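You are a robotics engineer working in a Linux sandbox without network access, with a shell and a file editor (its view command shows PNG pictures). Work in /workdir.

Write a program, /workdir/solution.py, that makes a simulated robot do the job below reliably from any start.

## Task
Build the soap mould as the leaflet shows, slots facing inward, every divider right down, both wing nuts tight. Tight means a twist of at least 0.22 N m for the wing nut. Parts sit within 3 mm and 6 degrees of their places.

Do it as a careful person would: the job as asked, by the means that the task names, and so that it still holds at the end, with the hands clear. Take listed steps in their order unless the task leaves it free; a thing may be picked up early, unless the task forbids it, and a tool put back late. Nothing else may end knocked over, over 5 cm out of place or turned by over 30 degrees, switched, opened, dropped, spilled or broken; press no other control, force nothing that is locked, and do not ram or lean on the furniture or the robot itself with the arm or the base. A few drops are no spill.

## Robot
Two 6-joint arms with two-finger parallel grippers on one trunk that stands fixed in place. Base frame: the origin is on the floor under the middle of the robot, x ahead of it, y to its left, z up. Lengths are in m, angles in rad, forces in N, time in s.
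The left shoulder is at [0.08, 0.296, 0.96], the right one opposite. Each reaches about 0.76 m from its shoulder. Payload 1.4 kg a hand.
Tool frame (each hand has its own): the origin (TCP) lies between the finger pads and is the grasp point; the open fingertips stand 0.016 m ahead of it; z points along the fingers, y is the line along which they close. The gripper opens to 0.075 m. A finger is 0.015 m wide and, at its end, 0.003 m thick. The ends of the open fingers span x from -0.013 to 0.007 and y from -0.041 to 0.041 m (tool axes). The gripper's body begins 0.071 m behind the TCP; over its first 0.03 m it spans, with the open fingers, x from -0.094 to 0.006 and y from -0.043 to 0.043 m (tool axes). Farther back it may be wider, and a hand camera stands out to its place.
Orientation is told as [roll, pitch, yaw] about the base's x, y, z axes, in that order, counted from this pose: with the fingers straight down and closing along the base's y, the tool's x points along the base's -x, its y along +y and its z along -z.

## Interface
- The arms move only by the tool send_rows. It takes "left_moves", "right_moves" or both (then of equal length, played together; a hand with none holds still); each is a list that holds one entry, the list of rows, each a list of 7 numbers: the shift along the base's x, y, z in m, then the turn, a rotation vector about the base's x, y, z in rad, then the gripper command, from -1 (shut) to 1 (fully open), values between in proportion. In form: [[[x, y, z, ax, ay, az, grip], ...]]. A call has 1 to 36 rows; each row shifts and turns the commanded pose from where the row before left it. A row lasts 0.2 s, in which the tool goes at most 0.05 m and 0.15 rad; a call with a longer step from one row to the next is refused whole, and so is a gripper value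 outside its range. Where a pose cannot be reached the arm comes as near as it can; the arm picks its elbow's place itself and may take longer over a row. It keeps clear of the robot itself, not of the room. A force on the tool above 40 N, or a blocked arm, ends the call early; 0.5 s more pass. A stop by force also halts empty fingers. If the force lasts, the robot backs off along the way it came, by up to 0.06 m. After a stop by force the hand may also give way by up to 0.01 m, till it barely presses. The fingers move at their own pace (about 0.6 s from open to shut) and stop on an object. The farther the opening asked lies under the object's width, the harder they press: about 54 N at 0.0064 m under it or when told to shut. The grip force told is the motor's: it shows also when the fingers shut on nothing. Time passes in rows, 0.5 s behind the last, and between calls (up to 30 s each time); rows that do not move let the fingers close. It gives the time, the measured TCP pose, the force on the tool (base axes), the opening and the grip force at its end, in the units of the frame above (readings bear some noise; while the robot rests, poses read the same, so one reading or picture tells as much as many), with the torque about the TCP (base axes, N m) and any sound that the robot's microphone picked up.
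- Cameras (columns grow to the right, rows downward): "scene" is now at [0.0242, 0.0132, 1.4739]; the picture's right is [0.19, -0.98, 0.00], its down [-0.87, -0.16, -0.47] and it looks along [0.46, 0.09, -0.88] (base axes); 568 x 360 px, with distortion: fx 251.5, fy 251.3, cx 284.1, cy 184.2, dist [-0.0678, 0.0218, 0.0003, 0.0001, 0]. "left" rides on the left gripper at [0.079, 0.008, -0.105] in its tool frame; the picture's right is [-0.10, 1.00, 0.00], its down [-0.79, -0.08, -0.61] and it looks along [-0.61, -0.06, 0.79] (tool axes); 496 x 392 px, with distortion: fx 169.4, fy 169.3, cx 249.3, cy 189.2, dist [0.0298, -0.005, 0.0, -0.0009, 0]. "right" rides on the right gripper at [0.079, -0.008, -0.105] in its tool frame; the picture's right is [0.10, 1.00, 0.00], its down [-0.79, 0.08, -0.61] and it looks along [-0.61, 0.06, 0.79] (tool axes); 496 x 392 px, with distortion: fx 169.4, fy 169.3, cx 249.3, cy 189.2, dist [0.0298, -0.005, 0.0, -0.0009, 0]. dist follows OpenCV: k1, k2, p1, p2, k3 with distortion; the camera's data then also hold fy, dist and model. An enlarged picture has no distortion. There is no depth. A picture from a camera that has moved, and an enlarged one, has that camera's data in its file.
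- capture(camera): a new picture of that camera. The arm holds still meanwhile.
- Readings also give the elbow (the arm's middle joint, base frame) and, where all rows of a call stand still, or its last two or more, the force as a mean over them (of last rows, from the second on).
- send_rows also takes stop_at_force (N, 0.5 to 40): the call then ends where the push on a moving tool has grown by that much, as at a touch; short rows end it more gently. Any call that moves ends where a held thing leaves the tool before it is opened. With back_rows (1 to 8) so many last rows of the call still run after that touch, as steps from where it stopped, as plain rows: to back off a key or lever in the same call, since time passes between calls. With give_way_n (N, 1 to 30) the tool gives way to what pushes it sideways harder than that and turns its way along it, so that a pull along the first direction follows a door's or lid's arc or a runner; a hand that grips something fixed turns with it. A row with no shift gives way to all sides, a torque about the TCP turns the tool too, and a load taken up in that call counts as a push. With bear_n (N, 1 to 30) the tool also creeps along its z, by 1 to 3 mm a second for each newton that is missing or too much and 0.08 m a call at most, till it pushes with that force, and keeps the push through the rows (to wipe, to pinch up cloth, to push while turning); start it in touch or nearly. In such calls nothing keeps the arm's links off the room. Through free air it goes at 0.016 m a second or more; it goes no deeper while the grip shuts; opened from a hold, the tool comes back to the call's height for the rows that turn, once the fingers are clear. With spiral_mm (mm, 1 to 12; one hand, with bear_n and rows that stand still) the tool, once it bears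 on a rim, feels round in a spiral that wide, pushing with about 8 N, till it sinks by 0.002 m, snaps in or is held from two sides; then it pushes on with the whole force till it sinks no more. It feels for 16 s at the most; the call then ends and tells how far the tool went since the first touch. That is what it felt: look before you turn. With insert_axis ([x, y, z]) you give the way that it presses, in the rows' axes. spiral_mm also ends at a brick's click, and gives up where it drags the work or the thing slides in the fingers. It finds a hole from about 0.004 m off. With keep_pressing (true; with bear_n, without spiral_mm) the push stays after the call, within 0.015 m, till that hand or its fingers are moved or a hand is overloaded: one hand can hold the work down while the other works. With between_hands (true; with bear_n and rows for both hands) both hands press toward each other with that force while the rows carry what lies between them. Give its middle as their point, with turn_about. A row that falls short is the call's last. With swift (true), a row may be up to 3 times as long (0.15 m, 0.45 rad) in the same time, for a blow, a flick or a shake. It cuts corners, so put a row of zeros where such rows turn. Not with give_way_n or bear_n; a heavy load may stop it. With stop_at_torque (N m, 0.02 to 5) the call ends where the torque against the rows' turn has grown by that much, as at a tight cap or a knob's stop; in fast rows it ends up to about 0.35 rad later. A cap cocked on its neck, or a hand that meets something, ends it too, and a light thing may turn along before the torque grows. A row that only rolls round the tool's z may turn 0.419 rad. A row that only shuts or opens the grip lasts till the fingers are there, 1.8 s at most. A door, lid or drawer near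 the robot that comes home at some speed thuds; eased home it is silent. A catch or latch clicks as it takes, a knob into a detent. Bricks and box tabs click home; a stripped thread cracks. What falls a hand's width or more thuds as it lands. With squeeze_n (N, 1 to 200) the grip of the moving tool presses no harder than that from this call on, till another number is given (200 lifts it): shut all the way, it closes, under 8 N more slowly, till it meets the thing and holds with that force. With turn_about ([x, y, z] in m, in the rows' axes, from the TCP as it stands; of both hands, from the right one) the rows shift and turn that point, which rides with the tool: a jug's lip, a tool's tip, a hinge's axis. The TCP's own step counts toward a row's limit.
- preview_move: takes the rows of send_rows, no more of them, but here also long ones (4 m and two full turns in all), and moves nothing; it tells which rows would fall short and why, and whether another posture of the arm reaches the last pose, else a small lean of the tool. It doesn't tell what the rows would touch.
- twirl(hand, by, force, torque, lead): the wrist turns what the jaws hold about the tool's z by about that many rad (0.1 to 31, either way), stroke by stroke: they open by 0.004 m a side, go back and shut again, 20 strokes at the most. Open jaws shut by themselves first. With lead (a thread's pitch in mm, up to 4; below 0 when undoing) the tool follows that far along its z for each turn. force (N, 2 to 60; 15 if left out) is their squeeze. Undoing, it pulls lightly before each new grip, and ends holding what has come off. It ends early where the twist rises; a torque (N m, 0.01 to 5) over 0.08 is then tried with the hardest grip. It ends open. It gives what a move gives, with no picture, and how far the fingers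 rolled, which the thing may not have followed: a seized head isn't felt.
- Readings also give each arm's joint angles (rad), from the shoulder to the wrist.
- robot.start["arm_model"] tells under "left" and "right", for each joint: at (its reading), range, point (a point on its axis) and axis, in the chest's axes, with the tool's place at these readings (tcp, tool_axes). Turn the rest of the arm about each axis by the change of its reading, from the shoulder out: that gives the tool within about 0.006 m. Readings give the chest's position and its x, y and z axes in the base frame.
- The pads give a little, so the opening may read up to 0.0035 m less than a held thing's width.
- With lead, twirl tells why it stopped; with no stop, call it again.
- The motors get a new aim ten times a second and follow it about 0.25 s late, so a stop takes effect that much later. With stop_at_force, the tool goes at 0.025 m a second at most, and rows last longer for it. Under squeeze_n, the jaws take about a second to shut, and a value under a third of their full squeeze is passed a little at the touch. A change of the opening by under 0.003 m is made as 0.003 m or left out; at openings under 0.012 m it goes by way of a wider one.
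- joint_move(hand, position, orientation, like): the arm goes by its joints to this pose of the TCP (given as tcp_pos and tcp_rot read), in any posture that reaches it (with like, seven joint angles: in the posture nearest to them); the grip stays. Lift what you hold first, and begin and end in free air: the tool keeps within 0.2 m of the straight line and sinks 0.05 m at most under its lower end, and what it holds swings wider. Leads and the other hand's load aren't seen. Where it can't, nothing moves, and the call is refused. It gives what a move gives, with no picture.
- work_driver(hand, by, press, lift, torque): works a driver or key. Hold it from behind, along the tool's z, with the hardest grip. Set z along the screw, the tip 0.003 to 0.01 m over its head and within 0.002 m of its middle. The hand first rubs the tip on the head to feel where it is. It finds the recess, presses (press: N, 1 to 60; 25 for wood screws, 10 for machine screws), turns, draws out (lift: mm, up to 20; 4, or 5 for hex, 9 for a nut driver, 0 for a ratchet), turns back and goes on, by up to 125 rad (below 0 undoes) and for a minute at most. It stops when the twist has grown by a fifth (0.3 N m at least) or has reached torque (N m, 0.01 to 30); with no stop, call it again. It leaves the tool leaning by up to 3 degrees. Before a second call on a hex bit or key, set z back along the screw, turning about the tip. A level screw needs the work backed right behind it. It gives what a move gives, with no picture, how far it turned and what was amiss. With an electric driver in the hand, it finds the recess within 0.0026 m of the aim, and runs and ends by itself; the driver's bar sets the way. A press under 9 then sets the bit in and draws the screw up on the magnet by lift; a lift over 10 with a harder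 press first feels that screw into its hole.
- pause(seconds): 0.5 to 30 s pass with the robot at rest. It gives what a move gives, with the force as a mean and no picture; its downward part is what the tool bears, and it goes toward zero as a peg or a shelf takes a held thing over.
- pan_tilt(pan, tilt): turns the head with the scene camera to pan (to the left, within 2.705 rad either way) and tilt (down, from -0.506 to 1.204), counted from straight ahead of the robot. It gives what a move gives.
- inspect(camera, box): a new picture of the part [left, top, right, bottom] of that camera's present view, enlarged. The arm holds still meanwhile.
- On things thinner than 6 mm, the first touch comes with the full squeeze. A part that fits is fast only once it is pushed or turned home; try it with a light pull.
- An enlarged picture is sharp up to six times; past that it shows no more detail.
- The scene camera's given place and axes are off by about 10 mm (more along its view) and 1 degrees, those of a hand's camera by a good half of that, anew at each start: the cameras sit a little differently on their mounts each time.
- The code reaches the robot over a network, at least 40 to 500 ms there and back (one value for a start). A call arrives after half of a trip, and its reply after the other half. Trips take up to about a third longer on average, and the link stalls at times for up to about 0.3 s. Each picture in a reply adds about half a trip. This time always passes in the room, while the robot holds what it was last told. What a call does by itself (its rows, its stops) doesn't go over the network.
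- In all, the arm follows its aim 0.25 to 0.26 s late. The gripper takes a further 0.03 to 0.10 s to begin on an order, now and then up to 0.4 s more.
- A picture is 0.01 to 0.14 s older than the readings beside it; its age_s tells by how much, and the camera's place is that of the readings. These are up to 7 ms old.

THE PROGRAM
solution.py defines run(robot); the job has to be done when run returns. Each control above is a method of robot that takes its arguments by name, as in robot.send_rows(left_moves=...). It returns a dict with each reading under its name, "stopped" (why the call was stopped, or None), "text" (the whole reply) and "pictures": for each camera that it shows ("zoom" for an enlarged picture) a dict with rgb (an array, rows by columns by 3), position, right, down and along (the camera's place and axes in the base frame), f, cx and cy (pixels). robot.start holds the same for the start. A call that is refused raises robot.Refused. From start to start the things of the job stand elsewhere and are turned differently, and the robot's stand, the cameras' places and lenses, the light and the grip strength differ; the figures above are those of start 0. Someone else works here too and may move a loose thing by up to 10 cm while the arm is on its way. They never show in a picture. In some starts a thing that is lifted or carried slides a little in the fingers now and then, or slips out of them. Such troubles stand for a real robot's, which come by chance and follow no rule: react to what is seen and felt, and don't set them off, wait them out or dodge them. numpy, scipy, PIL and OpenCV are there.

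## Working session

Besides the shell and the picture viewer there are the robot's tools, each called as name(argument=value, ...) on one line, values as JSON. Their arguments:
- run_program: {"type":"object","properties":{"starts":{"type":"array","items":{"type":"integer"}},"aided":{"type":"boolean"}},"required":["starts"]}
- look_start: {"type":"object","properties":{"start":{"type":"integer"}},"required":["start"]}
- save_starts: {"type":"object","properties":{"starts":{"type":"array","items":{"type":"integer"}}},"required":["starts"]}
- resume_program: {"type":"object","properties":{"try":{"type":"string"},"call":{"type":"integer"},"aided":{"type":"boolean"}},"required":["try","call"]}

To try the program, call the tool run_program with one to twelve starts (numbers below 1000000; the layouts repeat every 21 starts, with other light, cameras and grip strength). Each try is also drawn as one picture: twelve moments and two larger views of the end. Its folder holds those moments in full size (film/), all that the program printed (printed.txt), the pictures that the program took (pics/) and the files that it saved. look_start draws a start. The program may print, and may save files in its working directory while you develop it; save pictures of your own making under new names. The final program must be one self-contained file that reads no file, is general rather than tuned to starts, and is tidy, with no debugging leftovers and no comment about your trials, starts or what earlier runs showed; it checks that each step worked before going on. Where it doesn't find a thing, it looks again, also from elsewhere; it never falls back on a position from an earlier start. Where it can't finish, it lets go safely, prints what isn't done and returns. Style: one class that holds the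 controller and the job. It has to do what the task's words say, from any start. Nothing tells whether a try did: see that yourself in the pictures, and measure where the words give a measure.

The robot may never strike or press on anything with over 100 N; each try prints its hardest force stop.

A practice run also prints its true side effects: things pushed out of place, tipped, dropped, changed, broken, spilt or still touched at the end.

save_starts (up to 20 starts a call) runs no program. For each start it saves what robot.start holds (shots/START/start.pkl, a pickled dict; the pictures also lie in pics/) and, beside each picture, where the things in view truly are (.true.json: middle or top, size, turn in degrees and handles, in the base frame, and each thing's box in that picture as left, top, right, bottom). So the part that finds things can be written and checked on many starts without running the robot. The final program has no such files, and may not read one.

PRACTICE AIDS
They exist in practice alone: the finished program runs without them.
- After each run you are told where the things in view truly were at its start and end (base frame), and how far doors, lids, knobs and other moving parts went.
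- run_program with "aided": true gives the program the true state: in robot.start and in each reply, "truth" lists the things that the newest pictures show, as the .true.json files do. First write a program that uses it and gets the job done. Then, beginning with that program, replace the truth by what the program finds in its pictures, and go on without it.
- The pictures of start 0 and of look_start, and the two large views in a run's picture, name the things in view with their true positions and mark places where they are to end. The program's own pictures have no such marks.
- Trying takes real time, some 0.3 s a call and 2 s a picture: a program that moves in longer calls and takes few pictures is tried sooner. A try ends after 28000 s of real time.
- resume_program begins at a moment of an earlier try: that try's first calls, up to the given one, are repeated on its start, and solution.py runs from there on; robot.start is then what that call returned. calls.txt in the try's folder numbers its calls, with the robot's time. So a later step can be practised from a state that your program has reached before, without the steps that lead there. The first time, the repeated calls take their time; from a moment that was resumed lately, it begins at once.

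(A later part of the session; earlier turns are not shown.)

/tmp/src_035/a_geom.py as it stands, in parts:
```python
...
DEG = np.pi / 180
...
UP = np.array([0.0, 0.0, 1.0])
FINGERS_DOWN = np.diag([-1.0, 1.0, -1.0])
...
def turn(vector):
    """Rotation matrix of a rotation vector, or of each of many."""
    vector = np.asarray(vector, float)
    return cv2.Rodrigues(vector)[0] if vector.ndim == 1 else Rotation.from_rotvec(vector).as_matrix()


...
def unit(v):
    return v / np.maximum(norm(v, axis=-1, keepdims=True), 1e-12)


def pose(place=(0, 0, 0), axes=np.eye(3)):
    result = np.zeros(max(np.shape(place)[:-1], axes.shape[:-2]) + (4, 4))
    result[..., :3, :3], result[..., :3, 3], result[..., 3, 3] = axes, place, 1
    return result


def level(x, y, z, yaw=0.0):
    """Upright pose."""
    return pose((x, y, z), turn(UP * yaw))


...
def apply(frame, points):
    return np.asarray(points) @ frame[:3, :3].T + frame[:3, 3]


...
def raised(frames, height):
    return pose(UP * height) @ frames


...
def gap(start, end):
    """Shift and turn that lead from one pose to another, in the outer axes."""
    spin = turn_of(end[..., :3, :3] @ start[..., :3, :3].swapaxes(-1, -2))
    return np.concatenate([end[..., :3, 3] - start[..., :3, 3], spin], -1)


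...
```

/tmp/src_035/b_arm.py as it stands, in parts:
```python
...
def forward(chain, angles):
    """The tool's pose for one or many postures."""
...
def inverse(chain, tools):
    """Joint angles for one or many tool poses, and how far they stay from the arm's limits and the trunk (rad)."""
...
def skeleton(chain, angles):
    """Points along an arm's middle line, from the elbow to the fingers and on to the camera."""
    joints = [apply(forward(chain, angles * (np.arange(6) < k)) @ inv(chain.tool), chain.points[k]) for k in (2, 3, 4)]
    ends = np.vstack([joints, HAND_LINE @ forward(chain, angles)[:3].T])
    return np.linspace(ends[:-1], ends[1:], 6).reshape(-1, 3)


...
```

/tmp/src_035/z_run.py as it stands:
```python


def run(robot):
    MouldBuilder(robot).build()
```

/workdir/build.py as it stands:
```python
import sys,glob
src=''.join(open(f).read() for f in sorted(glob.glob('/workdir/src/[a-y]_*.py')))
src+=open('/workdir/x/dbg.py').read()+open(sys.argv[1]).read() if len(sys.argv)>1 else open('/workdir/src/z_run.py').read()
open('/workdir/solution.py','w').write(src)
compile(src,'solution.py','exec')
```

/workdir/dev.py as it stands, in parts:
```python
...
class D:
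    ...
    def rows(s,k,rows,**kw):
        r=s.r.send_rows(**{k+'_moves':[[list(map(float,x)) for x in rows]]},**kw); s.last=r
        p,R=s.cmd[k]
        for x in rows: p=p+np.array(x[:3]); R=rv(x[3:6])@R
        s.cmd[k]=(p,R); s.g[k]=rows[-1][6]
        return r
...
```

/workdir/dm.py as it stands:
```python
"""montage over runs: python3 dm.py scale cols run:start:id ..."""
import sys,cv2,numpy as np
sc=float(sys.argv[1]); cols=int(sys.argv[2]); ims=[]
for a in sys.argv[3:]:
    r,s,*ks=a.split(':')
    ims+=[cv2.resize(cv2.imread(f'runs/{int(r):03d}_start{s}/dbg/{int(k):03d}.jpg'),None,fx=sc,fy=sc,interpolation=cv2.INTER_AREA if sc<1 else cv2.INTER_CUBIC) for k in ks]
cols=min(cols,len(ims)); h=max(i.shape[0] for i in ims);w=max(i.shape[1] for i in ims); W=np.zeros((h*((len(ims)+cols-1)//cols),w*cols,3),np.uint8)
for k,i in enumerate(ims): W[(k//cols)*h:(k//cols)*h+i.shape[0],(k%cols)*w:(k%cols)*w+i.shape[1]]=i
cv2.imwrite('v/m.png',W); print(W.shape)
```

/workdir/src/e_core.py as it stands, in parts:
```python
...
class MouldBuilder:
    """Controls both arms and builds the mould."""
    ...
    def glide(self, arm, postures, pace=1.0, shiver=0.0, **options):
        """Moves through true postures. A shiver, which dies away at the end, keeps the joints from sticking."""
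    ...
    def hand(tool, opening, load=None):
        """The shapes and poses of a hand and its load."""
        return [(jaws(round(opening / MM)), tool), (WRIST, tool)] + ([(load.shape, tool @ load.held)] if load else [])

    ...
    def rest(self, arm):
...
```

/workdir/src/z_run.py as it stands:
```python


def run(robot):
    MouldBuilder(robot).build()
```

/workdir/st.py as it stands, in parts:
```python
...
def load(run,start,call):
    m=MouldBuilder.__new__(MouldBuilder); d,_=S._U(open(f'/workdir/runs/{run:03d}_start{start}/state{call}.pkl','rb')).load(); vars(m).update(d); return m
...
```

```bash
cd /workdir && export OMP_NUM_THREADS=1; n=$(grep -n "saved clamp bar" runs/039_start4/printed.txt | tail -1 | cut -d: -f1); tail -n +$n runs/039_start4/printed.txt | grep -v '^$' | grep -E "nut|twist|Setback|  at|saved|LAG|look . BASE|  in " | cut -c1-190 | sed 's/\( [01]\.[0-9][0-9]\/[0-9]*\)\{8,\}/ ../' | cut -c1-120 | head -120
```

```text
== saved clamp bar call 699 t 1235.1
plan wing nut [ inf 5.75] right slop (0, 0) tip [ 0.   11.76  8.37] tilt [28, 30] to [ 390.   -249.65  747.57] 180
plan wing nut [1.93] right slop (0, 0) tip [ 0.   10.08 22.28] tilt [-34, 33] to [ 390.   -240.    742.84] 30
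plan wing nut [5.66 8.29] right slop (0, 0) tip [ 1.   0.  18.5] tilt [0, 0] to [344.86 -32.67 812.  ] 43
#202 look r BASE z1.7 .. shift [-0.   0.   0.5] fix [0.7 0.  0.2] held [ 0.1 -0.3  0.   0.
#204 look r BASE z6.0 .. shift [-0.5  0.3 -0.2] fix [ 1.   0.1 -0.1] held [ 2.2  0.1  0.2 -0.   0.  
  at [-0.5  0.2  8.2  0.1  0.6 -0. ] [-0.4  0.1  1.3]
  at [-0.8  0.3  7.9 -0.1  0.3 -0.3] [-1.2  0.   2.3]
  at [ -0.3  -0.8   7.1  -0.2  -0.  -89. ] [3.4 1.8 1.8]
  nut 7.16 91 width 0.0139
  at [ -0.4  -1.3   6.1  -0.2   0.5 -89.2] [2.1 0.9 2. ]
  nut 6.31 92 width 0.0139
  at [ -0.4  -0.9   5.8  -1.1  -0.2 -89.2] [2.5 0.6 1.8]
  nut 5.78 92 width 0.0139
  at [ -0.5  -0.9   5.   -0.9  -0.  -89.1] [2.7 0.5 1.8]
  nut 5.09 91 width 0.0139
  at [ -0.8  -0.5   2.8   0.6   1.8 -89.2] [2.7 1.5 2.1]
  nut 2.85 92 width 0.0139
  at [ -0.6  -1.9   2.1   0.4   1.2 -88.9] [1.8 0.5 1.2]
  nut 2.33 92 width 0.0139
  at [ -0.6  -2.1   2.3  -1.2  -0.4 -88.9] [2.1 1.2 1.5]
  nut 2.33 91 width 0.0139
  at [ -0.4  -0.7   2.5  -0.8  -0.3 -88.9] [2.2 1.1 4.1]
  nut 2.54 92 width 0.0139
  at [ -0.6   0.2   2.4  -0.1   0.3 -89.3] [2.5 0.7 2.6]
  nut 2.29 92 width 0.0139
  at [ -0.5  -2.3   0.1  -0.4   0.2 -88.5] [1.2 0.9 2.6]
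  nut 2.0 93 width 0.0145
  at [ -5.7  -0.7   1.1   0.6   1.4 -88.6] [ 1.7 -0.2  5.3]
  nut 2.0 93 width 0.0168
Setback: the jaws did not shut on the wing nut.
  in build > work > fasten > take_nut call 889 t 1756.0
== saved trouble call 889 t 1756.0
located wing nut [0.48 0.45 0.35] [ 391.48 -139.47  747.57] 62
== saved stock call 923 t 1807.1
#232 look r BASE z2.0 .. shift [-1.7 -1.7  0.2] fix [ 1.6  0.2 -0.2]
  nut 2.0 73 width 0.0172
Setback: the jaws did not shut on the wing nut.
  in build > work > fasten > take_nut call 933 t 1832.2
== saved trouble call 933 t 1832.2
located wing nut [0.49 0.45 0.36] [ 389.05 -140.39  747.57] 68
== saved stock call 967 t 1883.6
#236 look r BASE z2.1 .. shift [-2.3 -1.8  0.2] fix [ 2.3  0.3 -0.3]
  nut 2.0 60 width 0.0168
Setback: the jaws did not shut on the wing nut.
  in build > work > fasten > take_nut call 977 t 1907.4
== saved trouble call 977 t 1907.4
```

View /workdir/runs/039_start4/film.png

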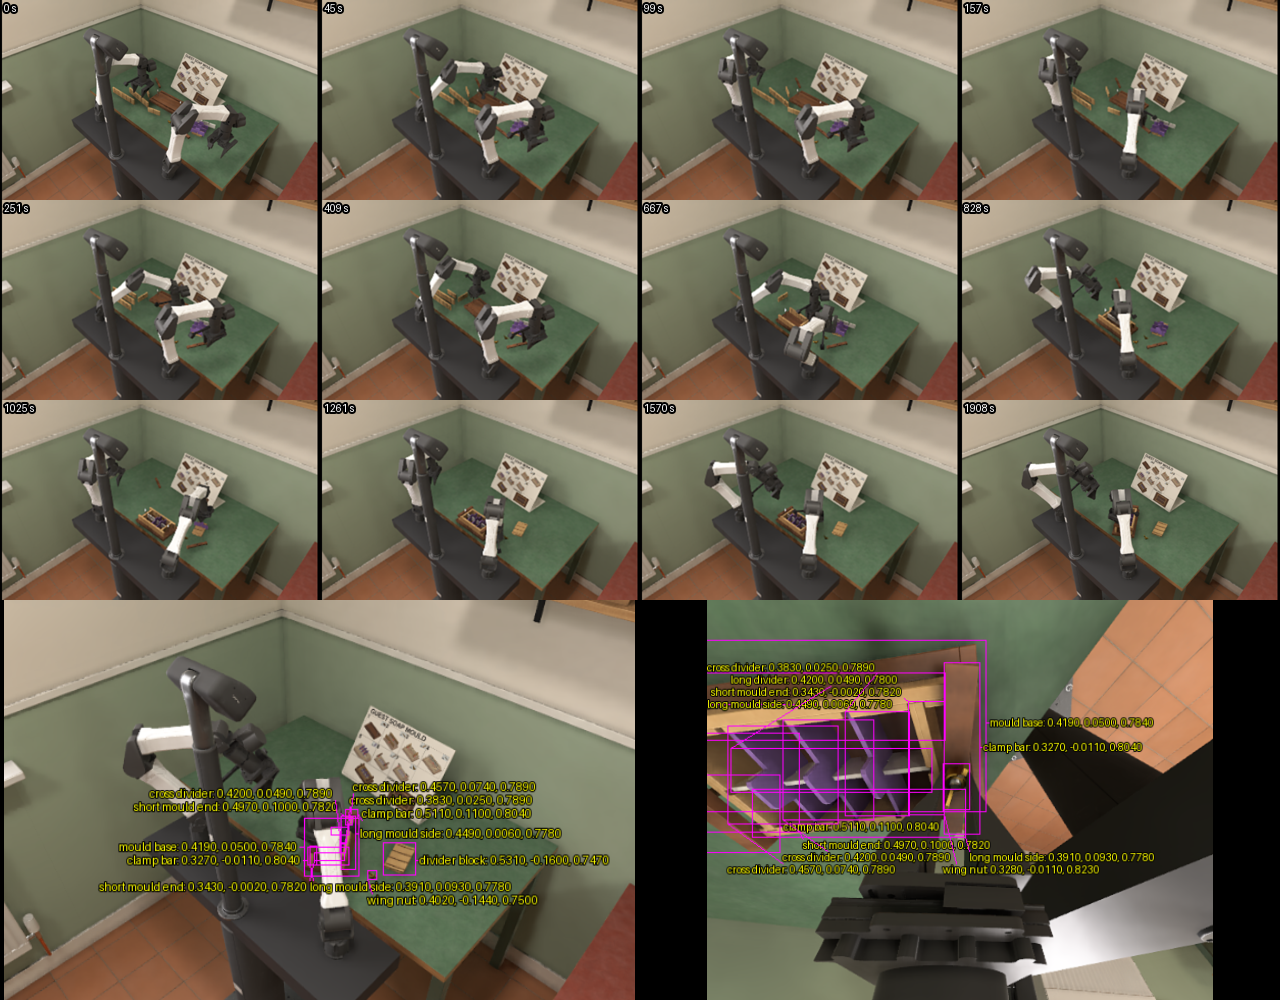

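```bash
cd /workdir && export OMP_NUM_THREADS=1; awk '/^#205/,/Setback/' runs/039_start4/printed.txt | head -70| grep -E "^#|nut" | sed 's/\( [01]\.[0-9][0-9]\/[0-9]*\)\{8\}/ ../' | cut -c1-130; python3 dm.py 0.7 4 39:4:210:218:224:225:226:227:228:229
```

```text
#205 side l NUT z4.1 .. 0.00/0 0.80/120 0.00/0 0.70/95 shift [0. 0. 0.] fix [0. 0. 0.]
#206 side l NUT z4.2 .. 0.00/0 0.80/123 0.00/0 0.73/97 shift [0. 0. 0.] fix [0. 0. 0.]
#207 side l NUT z4.2 .. 0.00/0 0.75/119 0.00/0 0.84/116 shift [0. 0. 0.] fix [0. 0. 0.]
#208 look r NUT z4.2 .. 0.00/0 0.92/54 0.00/0 0.20/82 shift [0.1 0.3 0.2] fix [-1.  -0.1  0.1]
  nut 7.16 91 width 0.0139
#209 side l NUT z4.2 .. 0.00/0 0.74/122 0.00/0 0.78/115 shift [0. 0. 0.] fix [0. 0. 0.]
#210 look r NUT z4.2 .. 0.00/0 0.89/52 0.00/0 0.49/100 shift [-0.1  0.2  0.1] fix [-0.2  0.1  0. ]
  nut 6.31 92 width 0.0139
#211 side l NUT z4.2 .. 0.00/0 0.56/116 0.00/0 0.76/97 shift [0. 0. 0.] fix [0. 0. 0.]
#212 look r NUT z4.1 .. 0.00/0 0.89/52 0.00/0 0.36/94 shift [ 0.2 -0.1  0.1] fix [ 0.4  0.1 -0. ]
  nut 5.78 92 width 0.0139
#213 side l NUT z4.1 .. 0.00/0 0.66/120 0.00/0 0.76/105 shift [0. 0. 0.] fix [0. 0. 0.]
#214 look r NUT z4.1 .. 0.00/0 0.89/52 0.00/0 0.29/90 shift [-0.   0.2 -0. ] fix [-0.2 -0.1 -0. ]
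  nut 5.09 91 width 0.0139
#215 side l NUT z4.2 .. 0.00/0 0.66/120 0.00/0 0.54/79 shift [0. 0. 0.] fix [0. 0. 0.]
#216 look r NUT z4.2 .. 0.00/0 0.92/53 0.00/0 0.32/78 shift [-0.3 -0.  -0.1] fix [0.4 0.1 0.2]
  nut 2.85 92 width 0.0139
#217 side l NUT z4.2 .. 0.00/0 0.70/121 0.00/0 0.66/95 shift [0. 0. 0.] fix [0. 0. 0.]
#218 look r NUT z4.1 .. 0.00/0 0.89/50 0.00/0 0.30/72 shift [ 0.4 -0.1 -0.2] fix [-0.3  0.   0.2]
#219 look r NUT z4.1 .. 0.00/0 0.89/56 0.00/0 0.42/92 shift [ 0.8 -0.1 -0.2] fix [-0.7  0.1  0.2]
  nut 2.33 92 width 0.0139
#220 side l NUT z4.2 .. 0.00/0 0.78/124 0.00/0 0.73/96 shift [0. 0. 0.] fix [0. 0. 0.]
#221 look r NUT z4.1 .. 0.00/0 0.92/53 0.00/0 0.23/77 shift [-0.2 -0.5  0.1] fix [0.1 0.  0. ]
  nut 2.33 91 width 0.0139
#222 side l NUT z4.2 .. 0.00/0 0.86/125 0.00/0 0.80/98 shift [0. 0. 0.] fix [0. 0. 0.]
#223 look r NUT z4.1 .. 0.00/0 0.88/50 0.00/0 0.54/92 shift [ 0.4 -0.3 -0.2] fix [ 0.7  0.1 -0.1]
  nut 2.54 92 width 0.0139
#224 side l NUT z4.2 .. 0.00/0 0.83/122 0.00/0 0.72/98 shift [0. 0. 0.] fix [0. 0. 0.]
#225 look r NUT z4.1 .. 0.00/0 0.80/49 0.00/0 0.57/96 shift [-1.4  0.9  0.2] fix [-0.2  0.  -0. ]
  nut 2.29 92 width 0.0139
#226 side l NUT z4.2 .. 0.00/0 0.83/122 0.00/0 0.74/92 shift [0. 0. 0.] fix [0. 0. 0.]
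#227 look r NUT z4.1 .. 0.00/0 0.88/51 0.00/0 0.45/77 shift [ 0.3  0.  -0. ] fix [-0.1 -0.1  0.1]
  nut 2.0 93 width 0.0145
#228 side l NUT z4.1 .. 0.00/0 0.74/114 0.00/0 0.00/14 shift [0. 0. 0.] fix [0. 0. 0.]
#229 look r NUT z4.1 .. 0.00/0 0.84/52 0.00/0 0.45/74 shift [-0.7 -0.2 -1. ] fix [ 0.3  0.1 -0. ]
  nut 2.0 93 width 0.0168
Setback: the jaws did not shut on the wing nut.
(544, 1388, 3)
```

View /workdir/v/m.png

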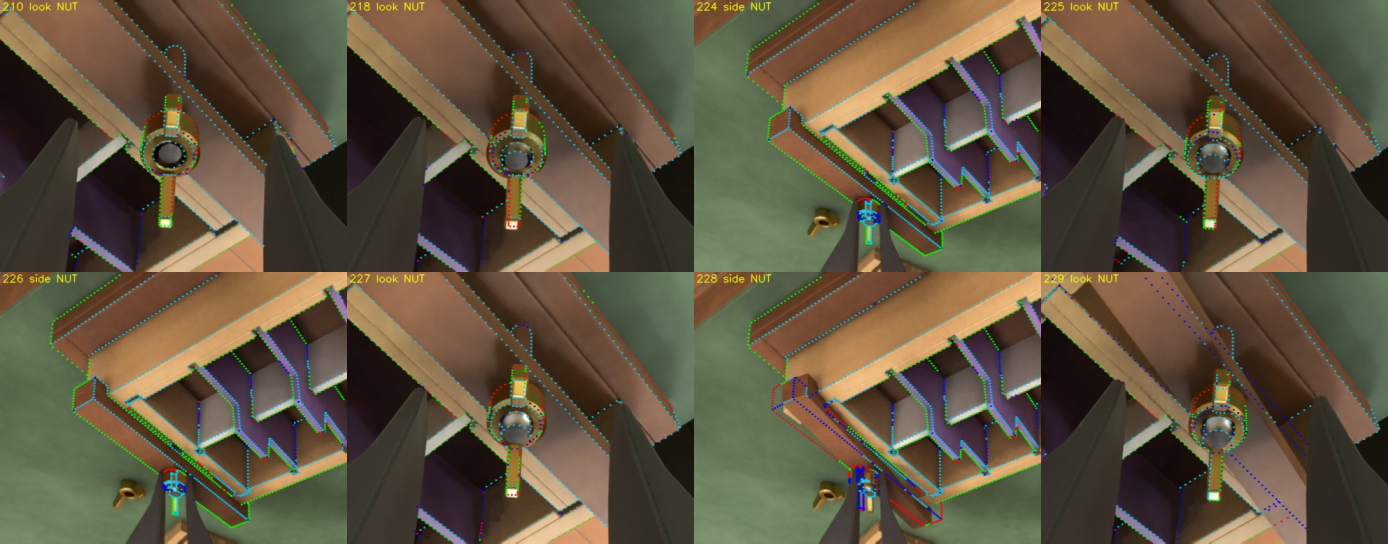

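```bash
cd /workdir && export OMP_NUM_THREADS=1; grep -E "^plan|Setback|^  in |located (long s|clamp|short)|dragged|^base|put|LAG" runs/039_start14/printed.txt | cut -c1-150 | head -50; grep -h "slipped out" -A1 runs/0{35,36,37,38,39,40}_start*/printed.txt | grep -v '^--' | paste - - | sed 's/Setback: the //; s/slipped out of the jaws.//; s/build > work > //' | cut -c1-130
```

```text
located long side [0.67 0.2  0.22] [356. 396. 740.] -116
located long side [0.47 0.15 0.17] [412. 510. 740.] 62
located clamp bar [0.91 0.64 0.8 ] [356.  92. 740.] -29
located clamp bar [0.43 0.38 0.44] [658. 462. 756.] -179
located short end [0.63 0.23 0.23] [554. 374. 740.] -120
located short end [0.6  0.3  0.32] [692. 172. 740.] -92
plan clamp bar [1.43] left slop (0, 0) tip [ 1.  0. 26.] tilt [0, 0] to [450. 390. 740.] 60
  put [ 0.5  0.1  5.5  0.  -0.1  0.1] [1.7 0.8 7.5]
plan wing nut [inf 5.2] right slop (0, 0) tip [ 0.   13.04 13.86] tilt [3, 5] to [ 390.   -290.35  747.57] 0
  put [2.6 0.  0.9 0.  0.  0.5] [-3.6  0.6  3.1]
plan wing nut [2.18] right slop (0, 0) tip [ 0.   10.76 21.37] tilt [-31, 38] to [ 390.   -300.    742.84] 150
  put [-1.1 -1.3 -3.1 -0.3  0.1 -0.4] [-0.7 -0.8  4.2]
base [527.81 100.43] 93.67640131377563 left 0.17566535766422695
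  dragged left [-74.94  -0.16   0.  ] [-76.14  -4.96  -0.  ] [ 4.6 -2.6  0. ]
base [487.19  92.32] 76.85951435445082 left 0.15054965130213155
  dragged left [-73.68  10.94   0.  ] [-77.27  19.11  -0.  ] [8.1 0.1 0.6]
base [443.04 113.34] 95.54462413650144 left 0.1116044395018112
  dragged right [-68.68 -13.43   0.  ] [-64.19 -13.92   0.  ] [5.7 1.  1.8]
base [410.04  96.04] 80.67666747255014 left 0.07954617848097999
  dragged right [-22.22 -46.51   0.  ] [-16.56 -44.62   0.  ] [4.7 2.8 0.2]
base [433.74  35.98] 58.74151583050264 left 0.12246559857359428
  dragged left [-79.71  80.4    0.  ] [-87.21  79.7   -0.  ] [ 2.7 -2.   0.5]
base [395.32  95.15] 85.1001978055762 left 0.0648271588009971
  dragged right [-15.93 -55.55   0.  ] [-15.79 -59.44  -0.  ] [ 6.4  3.2 -0.8]
Setback: the base is not where it was pulled to.
  in build > work > bring_base > drag call 217 t 366.8
located long side [0.63 0.28 0.26] [352. 398. 740.] 64
located long side [0.46 0.21 0.2 ] [414. 516. 740.] 61
located clamp bar [0.75 0.42 0.65] [448. 392. 740.] 61
located clamp bar [0.53 0.46 0.53] [642. 452. 740.] -180
located short end [0.64 0.36 0.33] [548. 374. 740.] 64
located short end [0.57 0.35 0.3 ] [686. 172. 740.] -89
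base [434.29  17.64] 54.330966111562205 left 0.1430472318577546
  dragged left [-62.6   36.53   0.  ] [-52.07  41.87   0.  ] [6.  0.4 0. ]
base [410.31  45.95] 69.43629587005431 left 0.0817078700476439
  dragged left [-66.88  17.03   0.  ] [-55.32  20.56   0.  ] [ 7.3  0.4 -0.2]
base [383.53  61.89] 82.46454426499412 left 0.02797590852966742
  dragged left [-27.96  -0.94   0.  ] [-32.7    4.13  -0.  ] [6.  0.3 0.7]
base [365.48  68.51] 90.0027528987419 left 0.009640324119597333
plan long side [0.84] left slop (0, 0) tip [54.  0. 46.] tilt [0, 0] to [418.48  68.52 754.  ] 90
Setback: the long side is not where it seemed to be.
  in build > work > fit_in > fetch > examine call 329 t 552.6
located long side [0.34 0.39 0.37] [487.97 445.26 746.  ] -87
located clamp bar [0.54 0.46 0.47] [636. 452. 740.] 177
located clamp bar [0.39 0.26 0.31] [430. 358. 740.] -117
located short end [0.61 0.33 0.33] [548. 374. 740.] 65
located short end [0.59 0.34 0.29] [688. 172. 740.] 88
plan long side [inf inf] left slop (0, 0) tip [ 8.87  0.   43.36] tilt [0, -30] to [311.8   67.89 754.  ] -90
Setback: the long side is out of reach.
  in build > work > fit_in > fetch > plan call 361 t 597.5
wing nut 	  in fasten > start_nut > set_aside > fetch > pick > slide > glide > send call 734 t 1496.8
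long side 	  in fit_in > fetch > pick > slide > glide > send call 284 t 509.9
wing nut 	  in bring_base > set_aside > fetch > pick > slide > glide > send call 144 t 223.8
wing nut 	  in fasten > start_nut > set_aside > fetch > put_down > travel > glide > send call 590 t 1064.7
long side 	  in fit_in > fetch > pick > slide > glide > send call 388 t 610.8
short end 	  in fit_in > fetch > pick > slide > glide > send call 331 t 610.9
clamp bar 	  in fit_in > insert > lower > line_up > travel > glide > send call 578 t 1051.9
```

View /workdir/runs/039_start14/film.png

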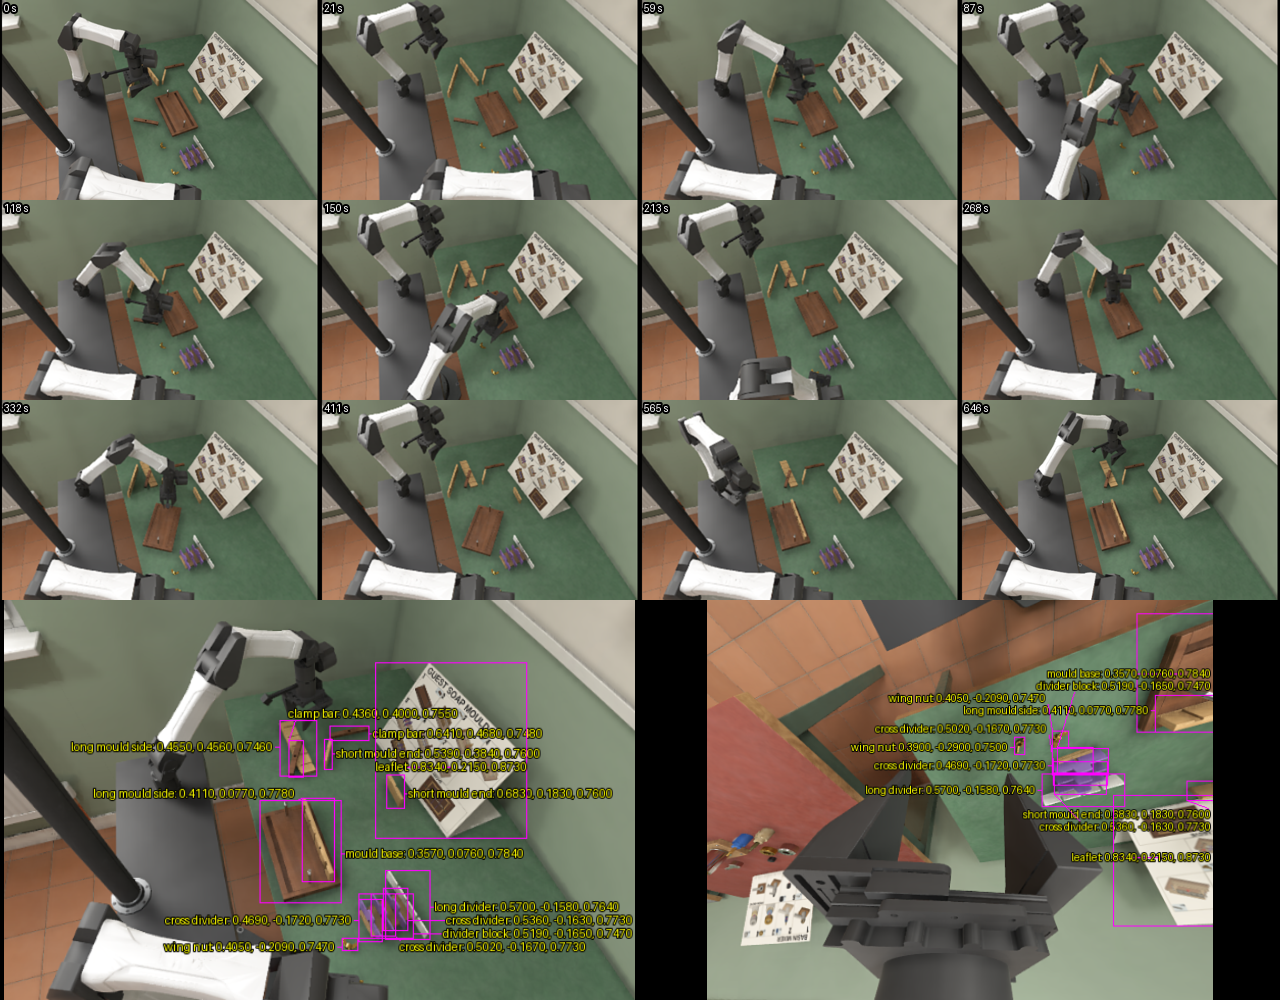

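```bash
cd /workdir && export OMP_NUM_THREADS=1; python3 -c "
import json,glob
for f in glob.glob('shots/14/pics/000_*.true.json'):
    for t in json.load(open(f))['things']:
        if 'side' in t['name'] or 'bar' in t['name']: print(f[-20:-10],t['name'],t['centre'],t['yaw'],t['tilt'])
"; sed -n 1,26p runs/039_start14/printed.txt | cut -c1-140; ls runs/039_start14/film | head -20; python3 dm.py 0.7 4 39:14:3:4:5:6:7
```

```text
/000_scene long mould side [0.344, 0.405, 0.764] -115.0 0
/000_scene clamp bar [0.347, 0.1, 0.748] 62.0 0
/000_scene long mould side [0.46, 0.455, 0.764] 103.0 0
/000_scene clamp bar [0.641, 0.468, 0.748] 91.0 0
/000_right long mould side [0.344, 0.405, 0.764] -115.0 0
/000_right clamp bar [0.347, 0.1, 0.748] 62.0 0
/000_right long mould side [0.46, 0.455, 0.764] 103.0 0
/000_right clamp bar [0.641, 0.468, 0.748] 91.0 0
s/000_left long mould side [0.344, 0.405, 0.764] -115.0 0
s/000_left clamp bar [0.347, 0.1, 0.748] 62.0 0
s/000_left long mould side [0.46, 0.455, 0.764] 103.0 0
s/000_left clamp bar [0.641, 0.468, 0.748] 91.0 0
cal 12 [527.81 100.43] 93.67640131377563 [0.51 0.52 0.82 0.27 0.3  0.37] [[-0.52 -0.04 -0.38 -2.36 -0.52 -4.67 -0.3  -0.17 -0.2   0.05 -0.08
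 [-0.88  0.14 -0.17  0.06 -1.35 -2.03 -0.34 -0.12  0.11  0.15  0.29 -0.01]]
edge 0.2760104677239348 0.016182009649058485
located divider block [0.42] [ 522.62 -177.78  740.  ] -83
located long side [0.67 0.2  0.22] [356. 396. 740.] -116
located long side [0.47 0.15 0.17] [412. 510. 740.] 62
located clamp bar [0.91 0.64 0.8 ] [356.  92. 740.] -29
located clamp bar [0.43 0.38 0.44] [658. 462. 756.] -179
located short end [0.63 0.23 0.23] [554. 374. 740.] -120
located short end [0.6  0.3  0.32] [692. 172. 740.] -92
located wing nut [0.65 0.35 0.55] [388.64 -76.33 747.57] 104
located wing nut [0.48 0.34 0.34] [ 402.46 -227.9   747.57] 145
== saved stock call 68 t 99.9
  scores [117.  63.   8.]
#1 choose l BAR z2.2 1.00/173 shift [-0.5 -0.4 -0.3] fix [ 0. -0. -0.]
  scores [116.  82.  78.  75.  70.  64.  64.  56.]
#2 choose l BAR z1.8 0.99/172 shift [-0.1 -0.  -0. ] fix [-0.2 -0.  -0. ]
plan clamp bar [1.43] left slop (0, 0) tip [ 1.  0. 26.] tilt [0, 0] to [450. 390. 740.] 60
  scores [114. 114. 113.  60.  56.  53.  51.]
#3 choose l BAR z1.7 0.94/169 shift [-10.1   7.    0.2] fix [ 0.3 -0.  -0.1]
#4 look l BAR z2.3 0.99/171 shift [ 0.6 -1.5 -0.2] fix [ 0.9  0.  -0.1]
  approach miss [ 0.3 -0.2  0.6 -0.1 -0.  -0. ] [ 1.8 -0.6 -0.3]
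  width 0.0168 0.018000000000000002
#5 load l BAR z2.2 0.69/107 shift [0. 0. 0.] fix [0. 0. 0.] held [-0.9 -0.2  0.4  0.1  0.4  0. ]
#6 load l BAR z2.2 0.84/129 shift [0. 0. 0.] fix [0. 0. 0.] held [ 0.1  0.   0.2 -0.  -0.1  0.1]
  put [ 0.5  0.1  5.5  0.  -0.1  0.1] [1.7 0.8 7.5]
00_0s.png
01_21s.png
02_59s.png
03_87s.png
04_118s.png
05_150s.png
06_213s.png
07_268s.png
08_332s.png
09_411s.png
10_565s.png
11_646s.png
(544, 1388, 3)
```

View /workdir/v/m.png

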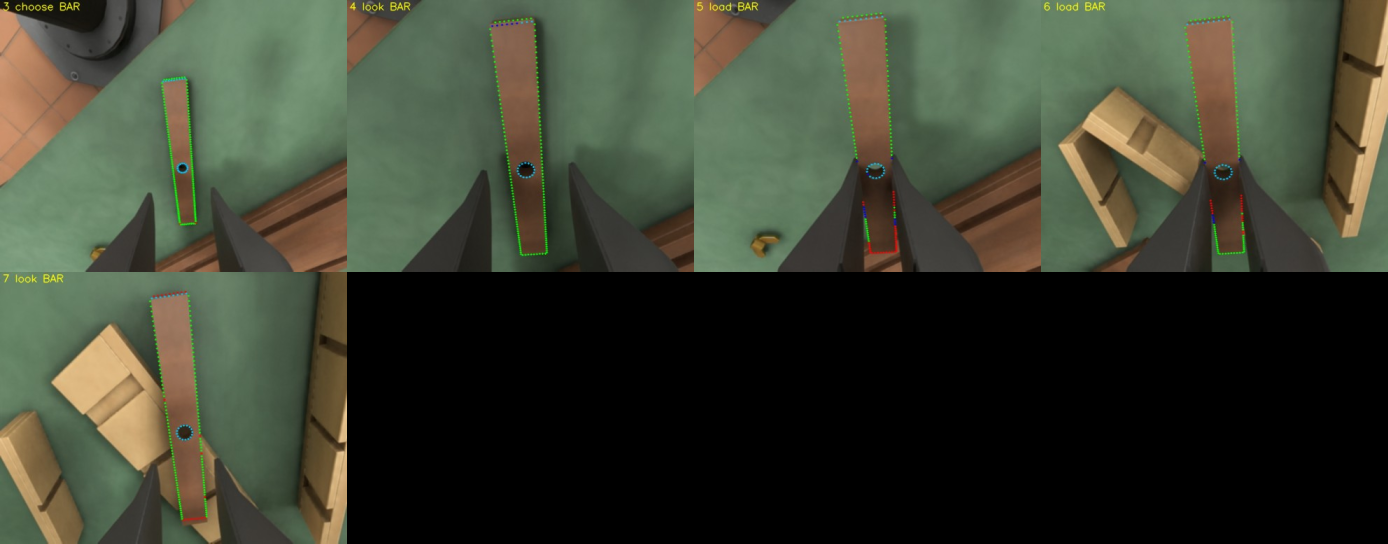

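```bash
cd /workdir
cat > x/p1.py <<'EOF'
def run(robot):
    m=MouldBuilder(robot); L,R=m.arms
    def prev(arm,path):
        tools=forward(arm.chain,np.vstack([arm.aim,path])); rows=np.c_[gap(tools[:-1],tools[1:]),np.ones(len(path))]
        t=robot.preview_move(**{arm.side+'_moves':[rows.tolist()]})['text']; return t
    def short(t):
        import re
        k=re.findall(r'row[s]? (\d+)[^:]*: ([^;]*);',t); return k[:1] or t[:60]
    m.rest(L); m.rest(R)
    # shelf limits
    for y in (-0.42,-0.5,-0.2):
      for name,ax in (('side',turn(UP*np.pi/2)@FINGERS_DOWN),('side-',turn(-UP*np.pi/2)@FINGERS_DOWN),('in',FINGERS_DOWN),('lean',turn([0,20*DEG,0])@turn(UP*np.pi/2)@FINGERS_DOWN)):
        xs=np.arange(0.30,0.14,-0.005)
        T=pose(np.c_[xs,0*xs+y,0*xs+0.756],ax); q,room=inverse(R.chain,T)
        t=prev(R,np.vstack([(R.aim+q[0])/2,q])); s=short(t)
        print(y,name,'mine',xs[room<0][:1],'theirs',[(round(xs[int(a)-2],3),b) for a,b in s] if isinstance(s,list) else s)
    # handover
    for tilt in (0,45):
        P=level(0.40,0.0,0.90,np.pi/2)
        A=P@pose((0.035,0,0.02),turn(UP*tilt*DEG)@np.array([[1,0,0],[0,0,1],[0,-1,0.]]))
        best=None
        for yaw in range(0,360,15):
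          for f in (0,np.pi):
            Q=level(0.40,0.0,0.90,yaw*DEG); A=Q@pose((0.035,0,0.02),turn(UP*-tilt*DEG)@np.array([[1,0,0],[0,0,1],[0,-1,0.]])@turn(UP*f))
            B=Q@pose((-0.03,0,0.025),FINGERS_DOWN); B2=B@level(0,0,0,np.pi)
            for b in (B,B2):
                r=min(inverse(L.chain,A)[1],inverse(R.chain,b)[1],0.2); d=cdist(skeleton(L.chain,inverse(L.chain,A)[0])[:18],skeleton(R.chain,inverse(R.chain,b)[0])[:18]).min()
                if best is None or r+d>best[0]: best=(r+d,r,d,yaw,f,A,b)
        print(tilt,best[:5]); A,B=best[5:]
        m.glide(L,inverse(L.chain,A)[0]); print(m.reply['text'][:200].replace('\n',' '))
        hs=np.arange(0.10,-0.001,-0.005); way=unit(B[:3,3]-A[:3,3]+[0,0,0.01])
        q,room=inverse(R.chain,pose(hs[:,None]*way)@B); t=prev(R,np.vstack([(R.aim+q[0])/2,q])); print(room.min(),t[:500])
        m.rest(L)
EOF
python3 build.py x/p1.py
```

```text
(no output)
```

run_program(starts=[18], aided=true)

```text
start 18: the program ran to its end; ended at 26 s after 20 calls; force stops 0; side effects: none; picture: runs/041_start18/film.png
truly, at the start (base frame, m): mould base middle [0.45, 0.005, 0.784], turned -72.0 degrees; long mould side middle [0.241, 0.347, 0.764], turned -108.0 degrees; short mould end middle [0.283, 0.027, 0.76], turned 117.0 degrees; clamp bar middle [0.438, 0.214, 0.748], turned 90.0 degrees; long mould side middle [0.532, 0.401, 0.764], turned 84.0 degrees; short mould end middle [0.348, 0.487, 0.76], turned -119.0 degrees; clamp bar middle [0.373, 0.297, 0.748], turned 136.0 degrees; long divider middle [0.32, -0.295, 0.764], turned -110.0 degrees; cross divider middle [0.224, -0.26, 0.773], turned -110.0 degrees; cross divider middle [0.256, -0.272, 0.773], turned -110.0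 degrees; cross divider middle [0.288, -0.283, 0.773], turned -110.0 degrees; wing nut middle [0.271, -0.129, 0.747], turned 160.0 degrees; wing nut middle [0.267, -0.419, 0.747], turned -176.0 degrees; divider block middle [0.272, -0.278, 0.747], turned -110.0 degrees
truly, at the end (base frame, m): mould base middle [0.45, 0.005, 0.784], turned -72.0 degrees; long mould side middle [0.241, 0.347, 0.764], turned -108.0 degrees; short mould end middle [0.283, 0.027, 0.76], turned 117.0 degrees; clamp bar middle [0.438, 0.214, 0.748], turned 90.0 degrees; long mould side middle [0.532, 0.401, 0.764], turned 84.0 degrees; short mould end middle [0.348, 0.487, 0.76], turned -119.0 degrees; clamp bar middle [0.373, 0.297, 0.748], turned 136.0 degrees; long divider middle [0.32, -0.295, 0.764], turned -110.0 degrees; cross divider middle [0.224, -0.26, 0.773], turned -110.0 degrees; cross divider middle [0.256, -0.272, 0.773], turned -110.0 degrees; cross divider middle [0.288, -0.283, 0.773], turned -110.0 degrees; wing nut middle [0.271, -0.129, 0.747], turned 160.0 degrees; wing nut middle [0.267, -0.419, 0.747], turned -176.0 degrees; divider block middle [0.272, -0.278, 0.747], turned -110.0 degrees
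-0.42 side mine [0.21] theirs [(np.float64(0.22), "the arm would meet the robot's body")]
-0.42 side- mine [0.21] theirs [(np.float64(0.22), "the arm would meet the robot's body")]
-0.42 in mine [0.29] theirs [(np.float64(0.165), "the arm would meet the robot's body")]
-0.42 lean mine [0.21] theirs [(np.float64(0.2), "the arm would meet the robot's body")]
-0.5 side mine [0.3] theirs [(np.float64(0.3), 'joint 6 at its end (1 is at the shoulder)')]
-0.5 side- mine [0.21] theirs every row is in reach
-0.5 in mine [0.29] theirs every row is in reach
-0.5 lean mine [0.27] theirs [(np.float64(0.265), 'joint 6 at its end (1 is at the shoulder)')]
-0.2 side mine [0.21] theirs [(np.float64(0.225), "the arm would meet the robot's body")]
-0.2 side- mine [0.21] theirs [(np.float64(0.22), "the arm would meet the robot's body")]
-0.2 in mine [0.29] theirs [(np.float64(0.19), "the arm would meet the robot's body")]
-0.2 lean mine [0.21] theirs [(np.float64(0.2), "the arm would meet the robot's body")]
0 (np.float64(0.09475716606560822), np.float64(0.03295943147929825), np.float64(0.061797734586309966), 285, 0)
time: 10.9 left_tcp_pos: [0.4109, -0.0331, 0.9218] left_tcp_rot: [-1.572, -0.005, 1.834] left_ft_force: [-0.7, 2.5, 2.8] left_torque: [0.06, 0.05, -0.04] left_gripper_width: 0.0751 left_gripper_force:
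-0.303850512108218 right hand would fall short: row 1, 2, 3, 4, 5, 6, 7, 8, 9, 10, 11, 12, 13, 14 (row 1: joint 4 at its end (1 is at the shoulder); short by 0.008 m and 0.017 rad; another posture of the arm reaches the last pose)
45 (np.float64(0.12378757967849233), np.float64(0.10349415186642186), np.float64(0.020293427812070462), 330, 0)
time: 21.2 left_tcp_pos: [0.4315, -0.0169, 0.9233] left_tcp_rot: [-1.569, -0.002, 1.833] left_ft_force: [0.0, -1.0, 2.3] left_torque: [0.14, 0.07, -0.03] left_gripper_width: 0.0751 left_gripper_force:
0.1266672051379738 right hand would fall short: row 2, 3, 4, 5, 6, 7, 8, 9, 10, 11, 12, 13, 14, 15, 16, 17, 18, 19, 20 (row 2: the arm would meet the other arm; short by 0.084 m and 0.035 rad; another posture of the arm reaches the last pose)
```

```bash
cd /workdir && cat > x/p1.py <<'EOF'
def run(robot):
    m=MouldBuilder(robot); L,R=m.arms
    def prev(arm,path):
        tools=forward(arm.chain,np.vstack([arm.aim,path])); rows=np.c_[gap(tools[:-1],tools[1:]),np.ones(len(path))]
        t=robot.preview_move(**{arm.side+'_moves':[rows.tolist()]})['text']; return t
    m.rest(L); m.rest(R)
    rng=np.random.default_rng(0)
    def line(arm,T):
        q=inverse(arm.chain,T)[0]; s=skeleton(arm.chain,q)[:12]
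        return np.vstack([s,np.linspace(s[-1],apply(T,(-0.044,0,-0.06)),12)])
    N=20000
    Q=pose(np.c_[rng.uniform(.28,.42,N),rng.uniform(-.1,.1,N),rng.uniform(.84,.95,N)],turn(np.outer(rng.uniform(0,6.28,N),UP))@turn(np.outer(rng.uniform(-.8,.8,N),(1,0,0))))
    for ta,tb,fa,fb in ((0,0,0,0),(0,0,1,0),(0,0,0,1),(0,0,1,1),(30,0,0,0),(30,0,1,1),(30,20,0,1),(30,20,1,0)):
        a=pose((0.035,0,0.02),turn(UP*ta*DEG)@np.array([[1,0,0],[0,0,1],[0,-1,0.]])@turn(UP*fa*np.pi))
        b=pose((-0.02,0,0.025),turn([0,-tb*DEG,0])@FINGERS_DOWN@turn(UP*fb*np.pi))
        r=np.minimum(inverse(L.chain,Q@a)[1],inverse(R.chain,raised(Q@b,0))[1]); r=np.minimum(r,inverse(R.chain,Q@b@pose((0,0,-0.08)))[1])
        ok=np.flatnonzero(r>0.15)[:150]
        if not len(ok): print(ta,tb,fa,fb,'none'); continue
        d=np.array([cdist(line(L,Q[k]@a),line(R,Q[k]@b)).min() for k in ok]); k=ok[d.argmax()]
        A,B=Q[k]@a,Q[k]@b
        m.glide(L,inverse(L.chain,A)[0])
        hs=np.arange(-0.08,0.031,0.005); T=B@pose(np.outer(hs,UP)); q,room=inverse(R.chain,T); t=prev(R,np.vstack([(R.aim+q[0])/2,q]))
        ds=np.array([cdist(line(L,A),line(R,x)).min() for x in T])
        print(ta,tb,fa,fb,len(ok),'back',(-a[:3,2]).round(1),(-b[:3,2]).round(1),'d',d.max().round(3),'room',m.room(m.hand(A,0.04),m.hand(B,0.03)).round(3),t[:190]); print('   ',(ds*1e3).round().astype(int))
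        m.rest(L)
EOF
python3 build.py x/p1.py
```

```text
(no output)
```

run_program(starts=[18], aided=true)

```text
start 18: the program crashed; ended at 42 s after 13 calls; force stops 0; side effects: none; picture: runs/042_start18/film.png
truly, at the start (base frame, m): mould base middle [0.45, 0.005, 0.784], turned -72.0 degrees; long mould side middle [0.241, 0.347, 0.764], turned -108.0 degrees; short mould end middle [0.283, 0.027, 0.76], turned 117.0 degrees; clamp bar middle [0.438, 0.214, 0.748], turned 90.0 degrees; long mould side middle [0.532, 0.401, 0.764], turned 84.0 degrees; short mould end middle [0.348, 0.487, 0.76], turned -119.0 degrees; clamp bar middle [0.373, 0.297, 0.748], turned 136.0 degrees; long divider middle [0.32, -0.295, 0.764], turned -110.0 degrees; cross divider middle [0.224, -0.26, 0.773], turned -110.0 degrees; cross divider middle [0.256, -0.272, 0.773], turned -110.0 degrees; cross divider middle [0.288, -0.283, 0.773], turned -110.0 degrees; wing nut middle [0.271, -0.129, 0.747], turned 160.0 degrees; wing nut middle [0.267, -0.419, 0.747], turned -176.0 degrees; divider block middle [0.272, -0.278, 0.747], turned -110.0 degrees
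truly, at the end (base frame, m): mould base middle [0.45, 0.005, 0.784], turned -72.0 degrees; long mould side middle [0.241, 0.347, 0.764], turned -108.0 degrees; short mould end middle [0.283, 0.027, 0.76], turned 117.0 degrees; clamp bar middle [0.438, 0.214, 0.748], turned 90.0 degrees; long mould side middle [0.532, 0.401, 0.764], turned 84.0 degrees; short mould end middle [0.348, 0.487, 0.76], turned -119.0 degrees; clamp bar middle [0.373, 0.297, 0.748], turned 136.0 degrees; long divider middle [0.32, -0.295, 0.764], turned -110.0 degrees; cross divider middle [0.224, -0.26, 0.773], turned -110.0 degrees; cross divider middle [0.256, -0.272, 0.773], turned -110.0 degrees; cross divider middle [0.288, -0.283, 0.773], turned -110.0 degrees; wing nut middle [0.271, -0.129, 0.747], turned 160.0 degrees; wing nut middle [0.267, -0.419, 0.747], turned -176.0 degrees; divider block middle [0.272, -0.278, 0.747], turned -110.0 degrees
0 0 0 0 150 back [-0. -1. -0.] [-0. -0.  1.] d 0.055 room -0.002 every row is in reach
    [101  97  93  89  85  81  78  74  71  68  65  63  60  59  57  56  55  55  55  51  46  41  37]
0 0 1 0 2 back [-0. -1. -0.] [-0. -0.  1.] d 0.045 room 0.004 every row is in reach
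    [96 91 87 83 79 75 71 67 63 60 56 53 51 49 47 45 45 44 45 45 46 41 37]
0 0 0 1 150 back [-0. -1. -0.] [-0. -0.  1.] d 0.047 room 0.004 every row is in reach
    [101  97  93  89  85  81  78  74  71  68  65  63  60  57  53  50  47  44  42  41  39  39  39]
Traceback (most recent call last):
  File "solution.py", line 1855, in run
    print(ta,tb,fa,fb,len(ok),'back',(-a[:3,2]).round(1),(-b[:3,2]).round(1),'d',d.max().round(3),'room',m.room(m.hand(A,0.04),m.hand(B,0.03)).round(3),t[:190]); print('   ',(ds*1e3).round().astype(int))
                                                                                                         ^^^^^^^^^^^^^^^^^^^^^^^^^^^^^^^^^^^^^^^^^^^
AttributeError: 'float' object has no attribute 'round'
```

```bash
cd /workdir && cat > x/p1.py <<'EOF'
def run(robot):
    import re
    m=MouldBuilder(robot); L,R=m.arms
    def prev(arm,path):
        tools=forward(arm.chain,np.vstack([arm.aim,path])); rows=np.c_[gap(tools[:-1],tools[1:]),np.ones(len(path))]
        return robot.preview_move(**{arm.side+'_moves':[rows.tolist()]})['text']
    m.rest(L); m.rest(R)
    rng=np.random.default_rng(0); out=[]
    N=20000
    for ta,fa in ((0,0),(0,1),(30,0),(30,1),(-30,0),(45,0),(45,1),(15,0)):
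        Q=pose(np.c_[rng.uniform(.28,.42,N),rng.uniform(-.1,.1,N),rng.uniform(.86,.95,N)],turn(np.outer(rng.uniform(0,6.28,N),UP))@turn(np.outer(rng.uniform(-.8,.8,N),(1,0,0))))
        a=pose((0.035,0,0.02),turn(UP*ta*DEG)@np.array([[1,0,0],[0,0,1],[0,-1,0.]])@turn(UP*fa*np.pi))
        bs=[pose((-0.02,0,0.025),turn([0,-tb*DEG,0])@FINGERS_DOWN@turn(UP*fb*np.pi)) for tb in (-30,-15,0,15,30) for fb in (0,1)]
        rs=np.array([np.minimum(inverse(R.chain,Q@b)[1],inverse(R.chain,Q@b@pose((0,0,-0.08)))[1])>0.1 for b in bs])
        score=rs.sum(0)*(inverse(L.chain,Q@a)[1]>0.1)
        for k in np.argsort(-score)[[0,40]]:
            if not score[k]: continue
            qa=inverse(L.chain,Q[k]@a)[0]; m.glide(L,qa)
            for j in np.flatnonzero(rs[:,k]):
                hs=np.arange(-0.08,0.031,0.005); T=Q[k]@bs[j]@pose(np.outer(hs,UP)); q,room=inverse(R.chain,T); t=prev(R,np.vstack([(R.aim+q[0])/2,q]))
                r=re.findall(r'\(row (\d+): ([^;]*);',t); out.append((L.angles,q,r,t))
            m.rest(L)
    pickle.dump((L.chain,R.chain,out),open('probe.pkl','wb')); print(len(out),[o[2][:1] for o in out if o[2]][:40]); print('\n'*50)
EOF
python3 build.py x/p1.py
```

```text
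(no output)
```

run_program(starts=[18], aided=true)

```text
start 18: the program ran to its end; ended at 173 s after 145 calls; force stops 0; side effects: none; picture: runs/043_start18/film.png
truly, at the start (base frame, m): mould base middle [0.45, 0.005, 0.784], turned -72.0 degrees; long mould side middle [0.241, 0.347, 0.764], turned -108.0 degrees; short mould end middle [0.283, 0.027, 0.76], turned 117.0 degrees; clamp bar middle [0.438, 0.214, 0.748], turned 90.0 degrees; long mould side middle [0.532, 0.401, 0.764], turned 84.0 degrees; short mould end middle [0.348, 0.487, 0.76], turned -119.0 degrees; clamp bar middle [0.373, 0.297, 0.748], turned 136.0 degrees; long divider middle [0.32, -0.295, 0.764], turned -110.0 degrees; cross divider middle [0.224, -0.26, 0.773], turned -110.0 degrees; cross divider middle [0.256, -0.272, 0.773], turned -110.0 degrees; cross divider middle [0.288, -0.283, 0.773], turned -110.0 degrees; wing nut middle [0.271, -0.129, 0.747], turned 160.0 degrees; wing nut middle [0.267, -0.419, 0.747], turned -176.0 degrees; divider block middle [0.272, -0.278, 0.747], turned -110.0 degrees
truly, at the end (base frame, m): mould base middle [0.45, 0.005, 0.784], turned -72.0 degrees; long mould side middle [0.241, 0.347, 0.764], turned -108.0 degrees; short mould end middle [0.283, 0.027, 0.76], turned 117.0 degrees; clamp bar middle [0.438, 0.214, 0.748], turned 90.0 degrees; long mould side middle [0.532, 0.401, 0.764], turned 84.0 degrees; short mould end middle [0.348, 0.487, 0.76], turned -119.0 degrees; clamp bar middle [0.373, 0.297, 0.748], turned 136.0 degrees; long divider middle [0.32, -0.295, 0.764], turned -110.0 degrees; cross divider middle [0.224, -0.26, 0.773], turned -110.0 degrees; cross divider middle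 [0.256, -0.272, 0.773], turned -110.0 degrees; cross divider middle [0.288, -0.283, 0.773], turned -110.0 degrees; wing nut middle [0.271, -0.129, 0.747], turned 160.0 degrees; wing nut middle [0.267, -0.419, 0.747], turned -176.0 degrees; divider block middle [0.272, -0.278, 0.747], turned -110.0 degrees
111 []
```

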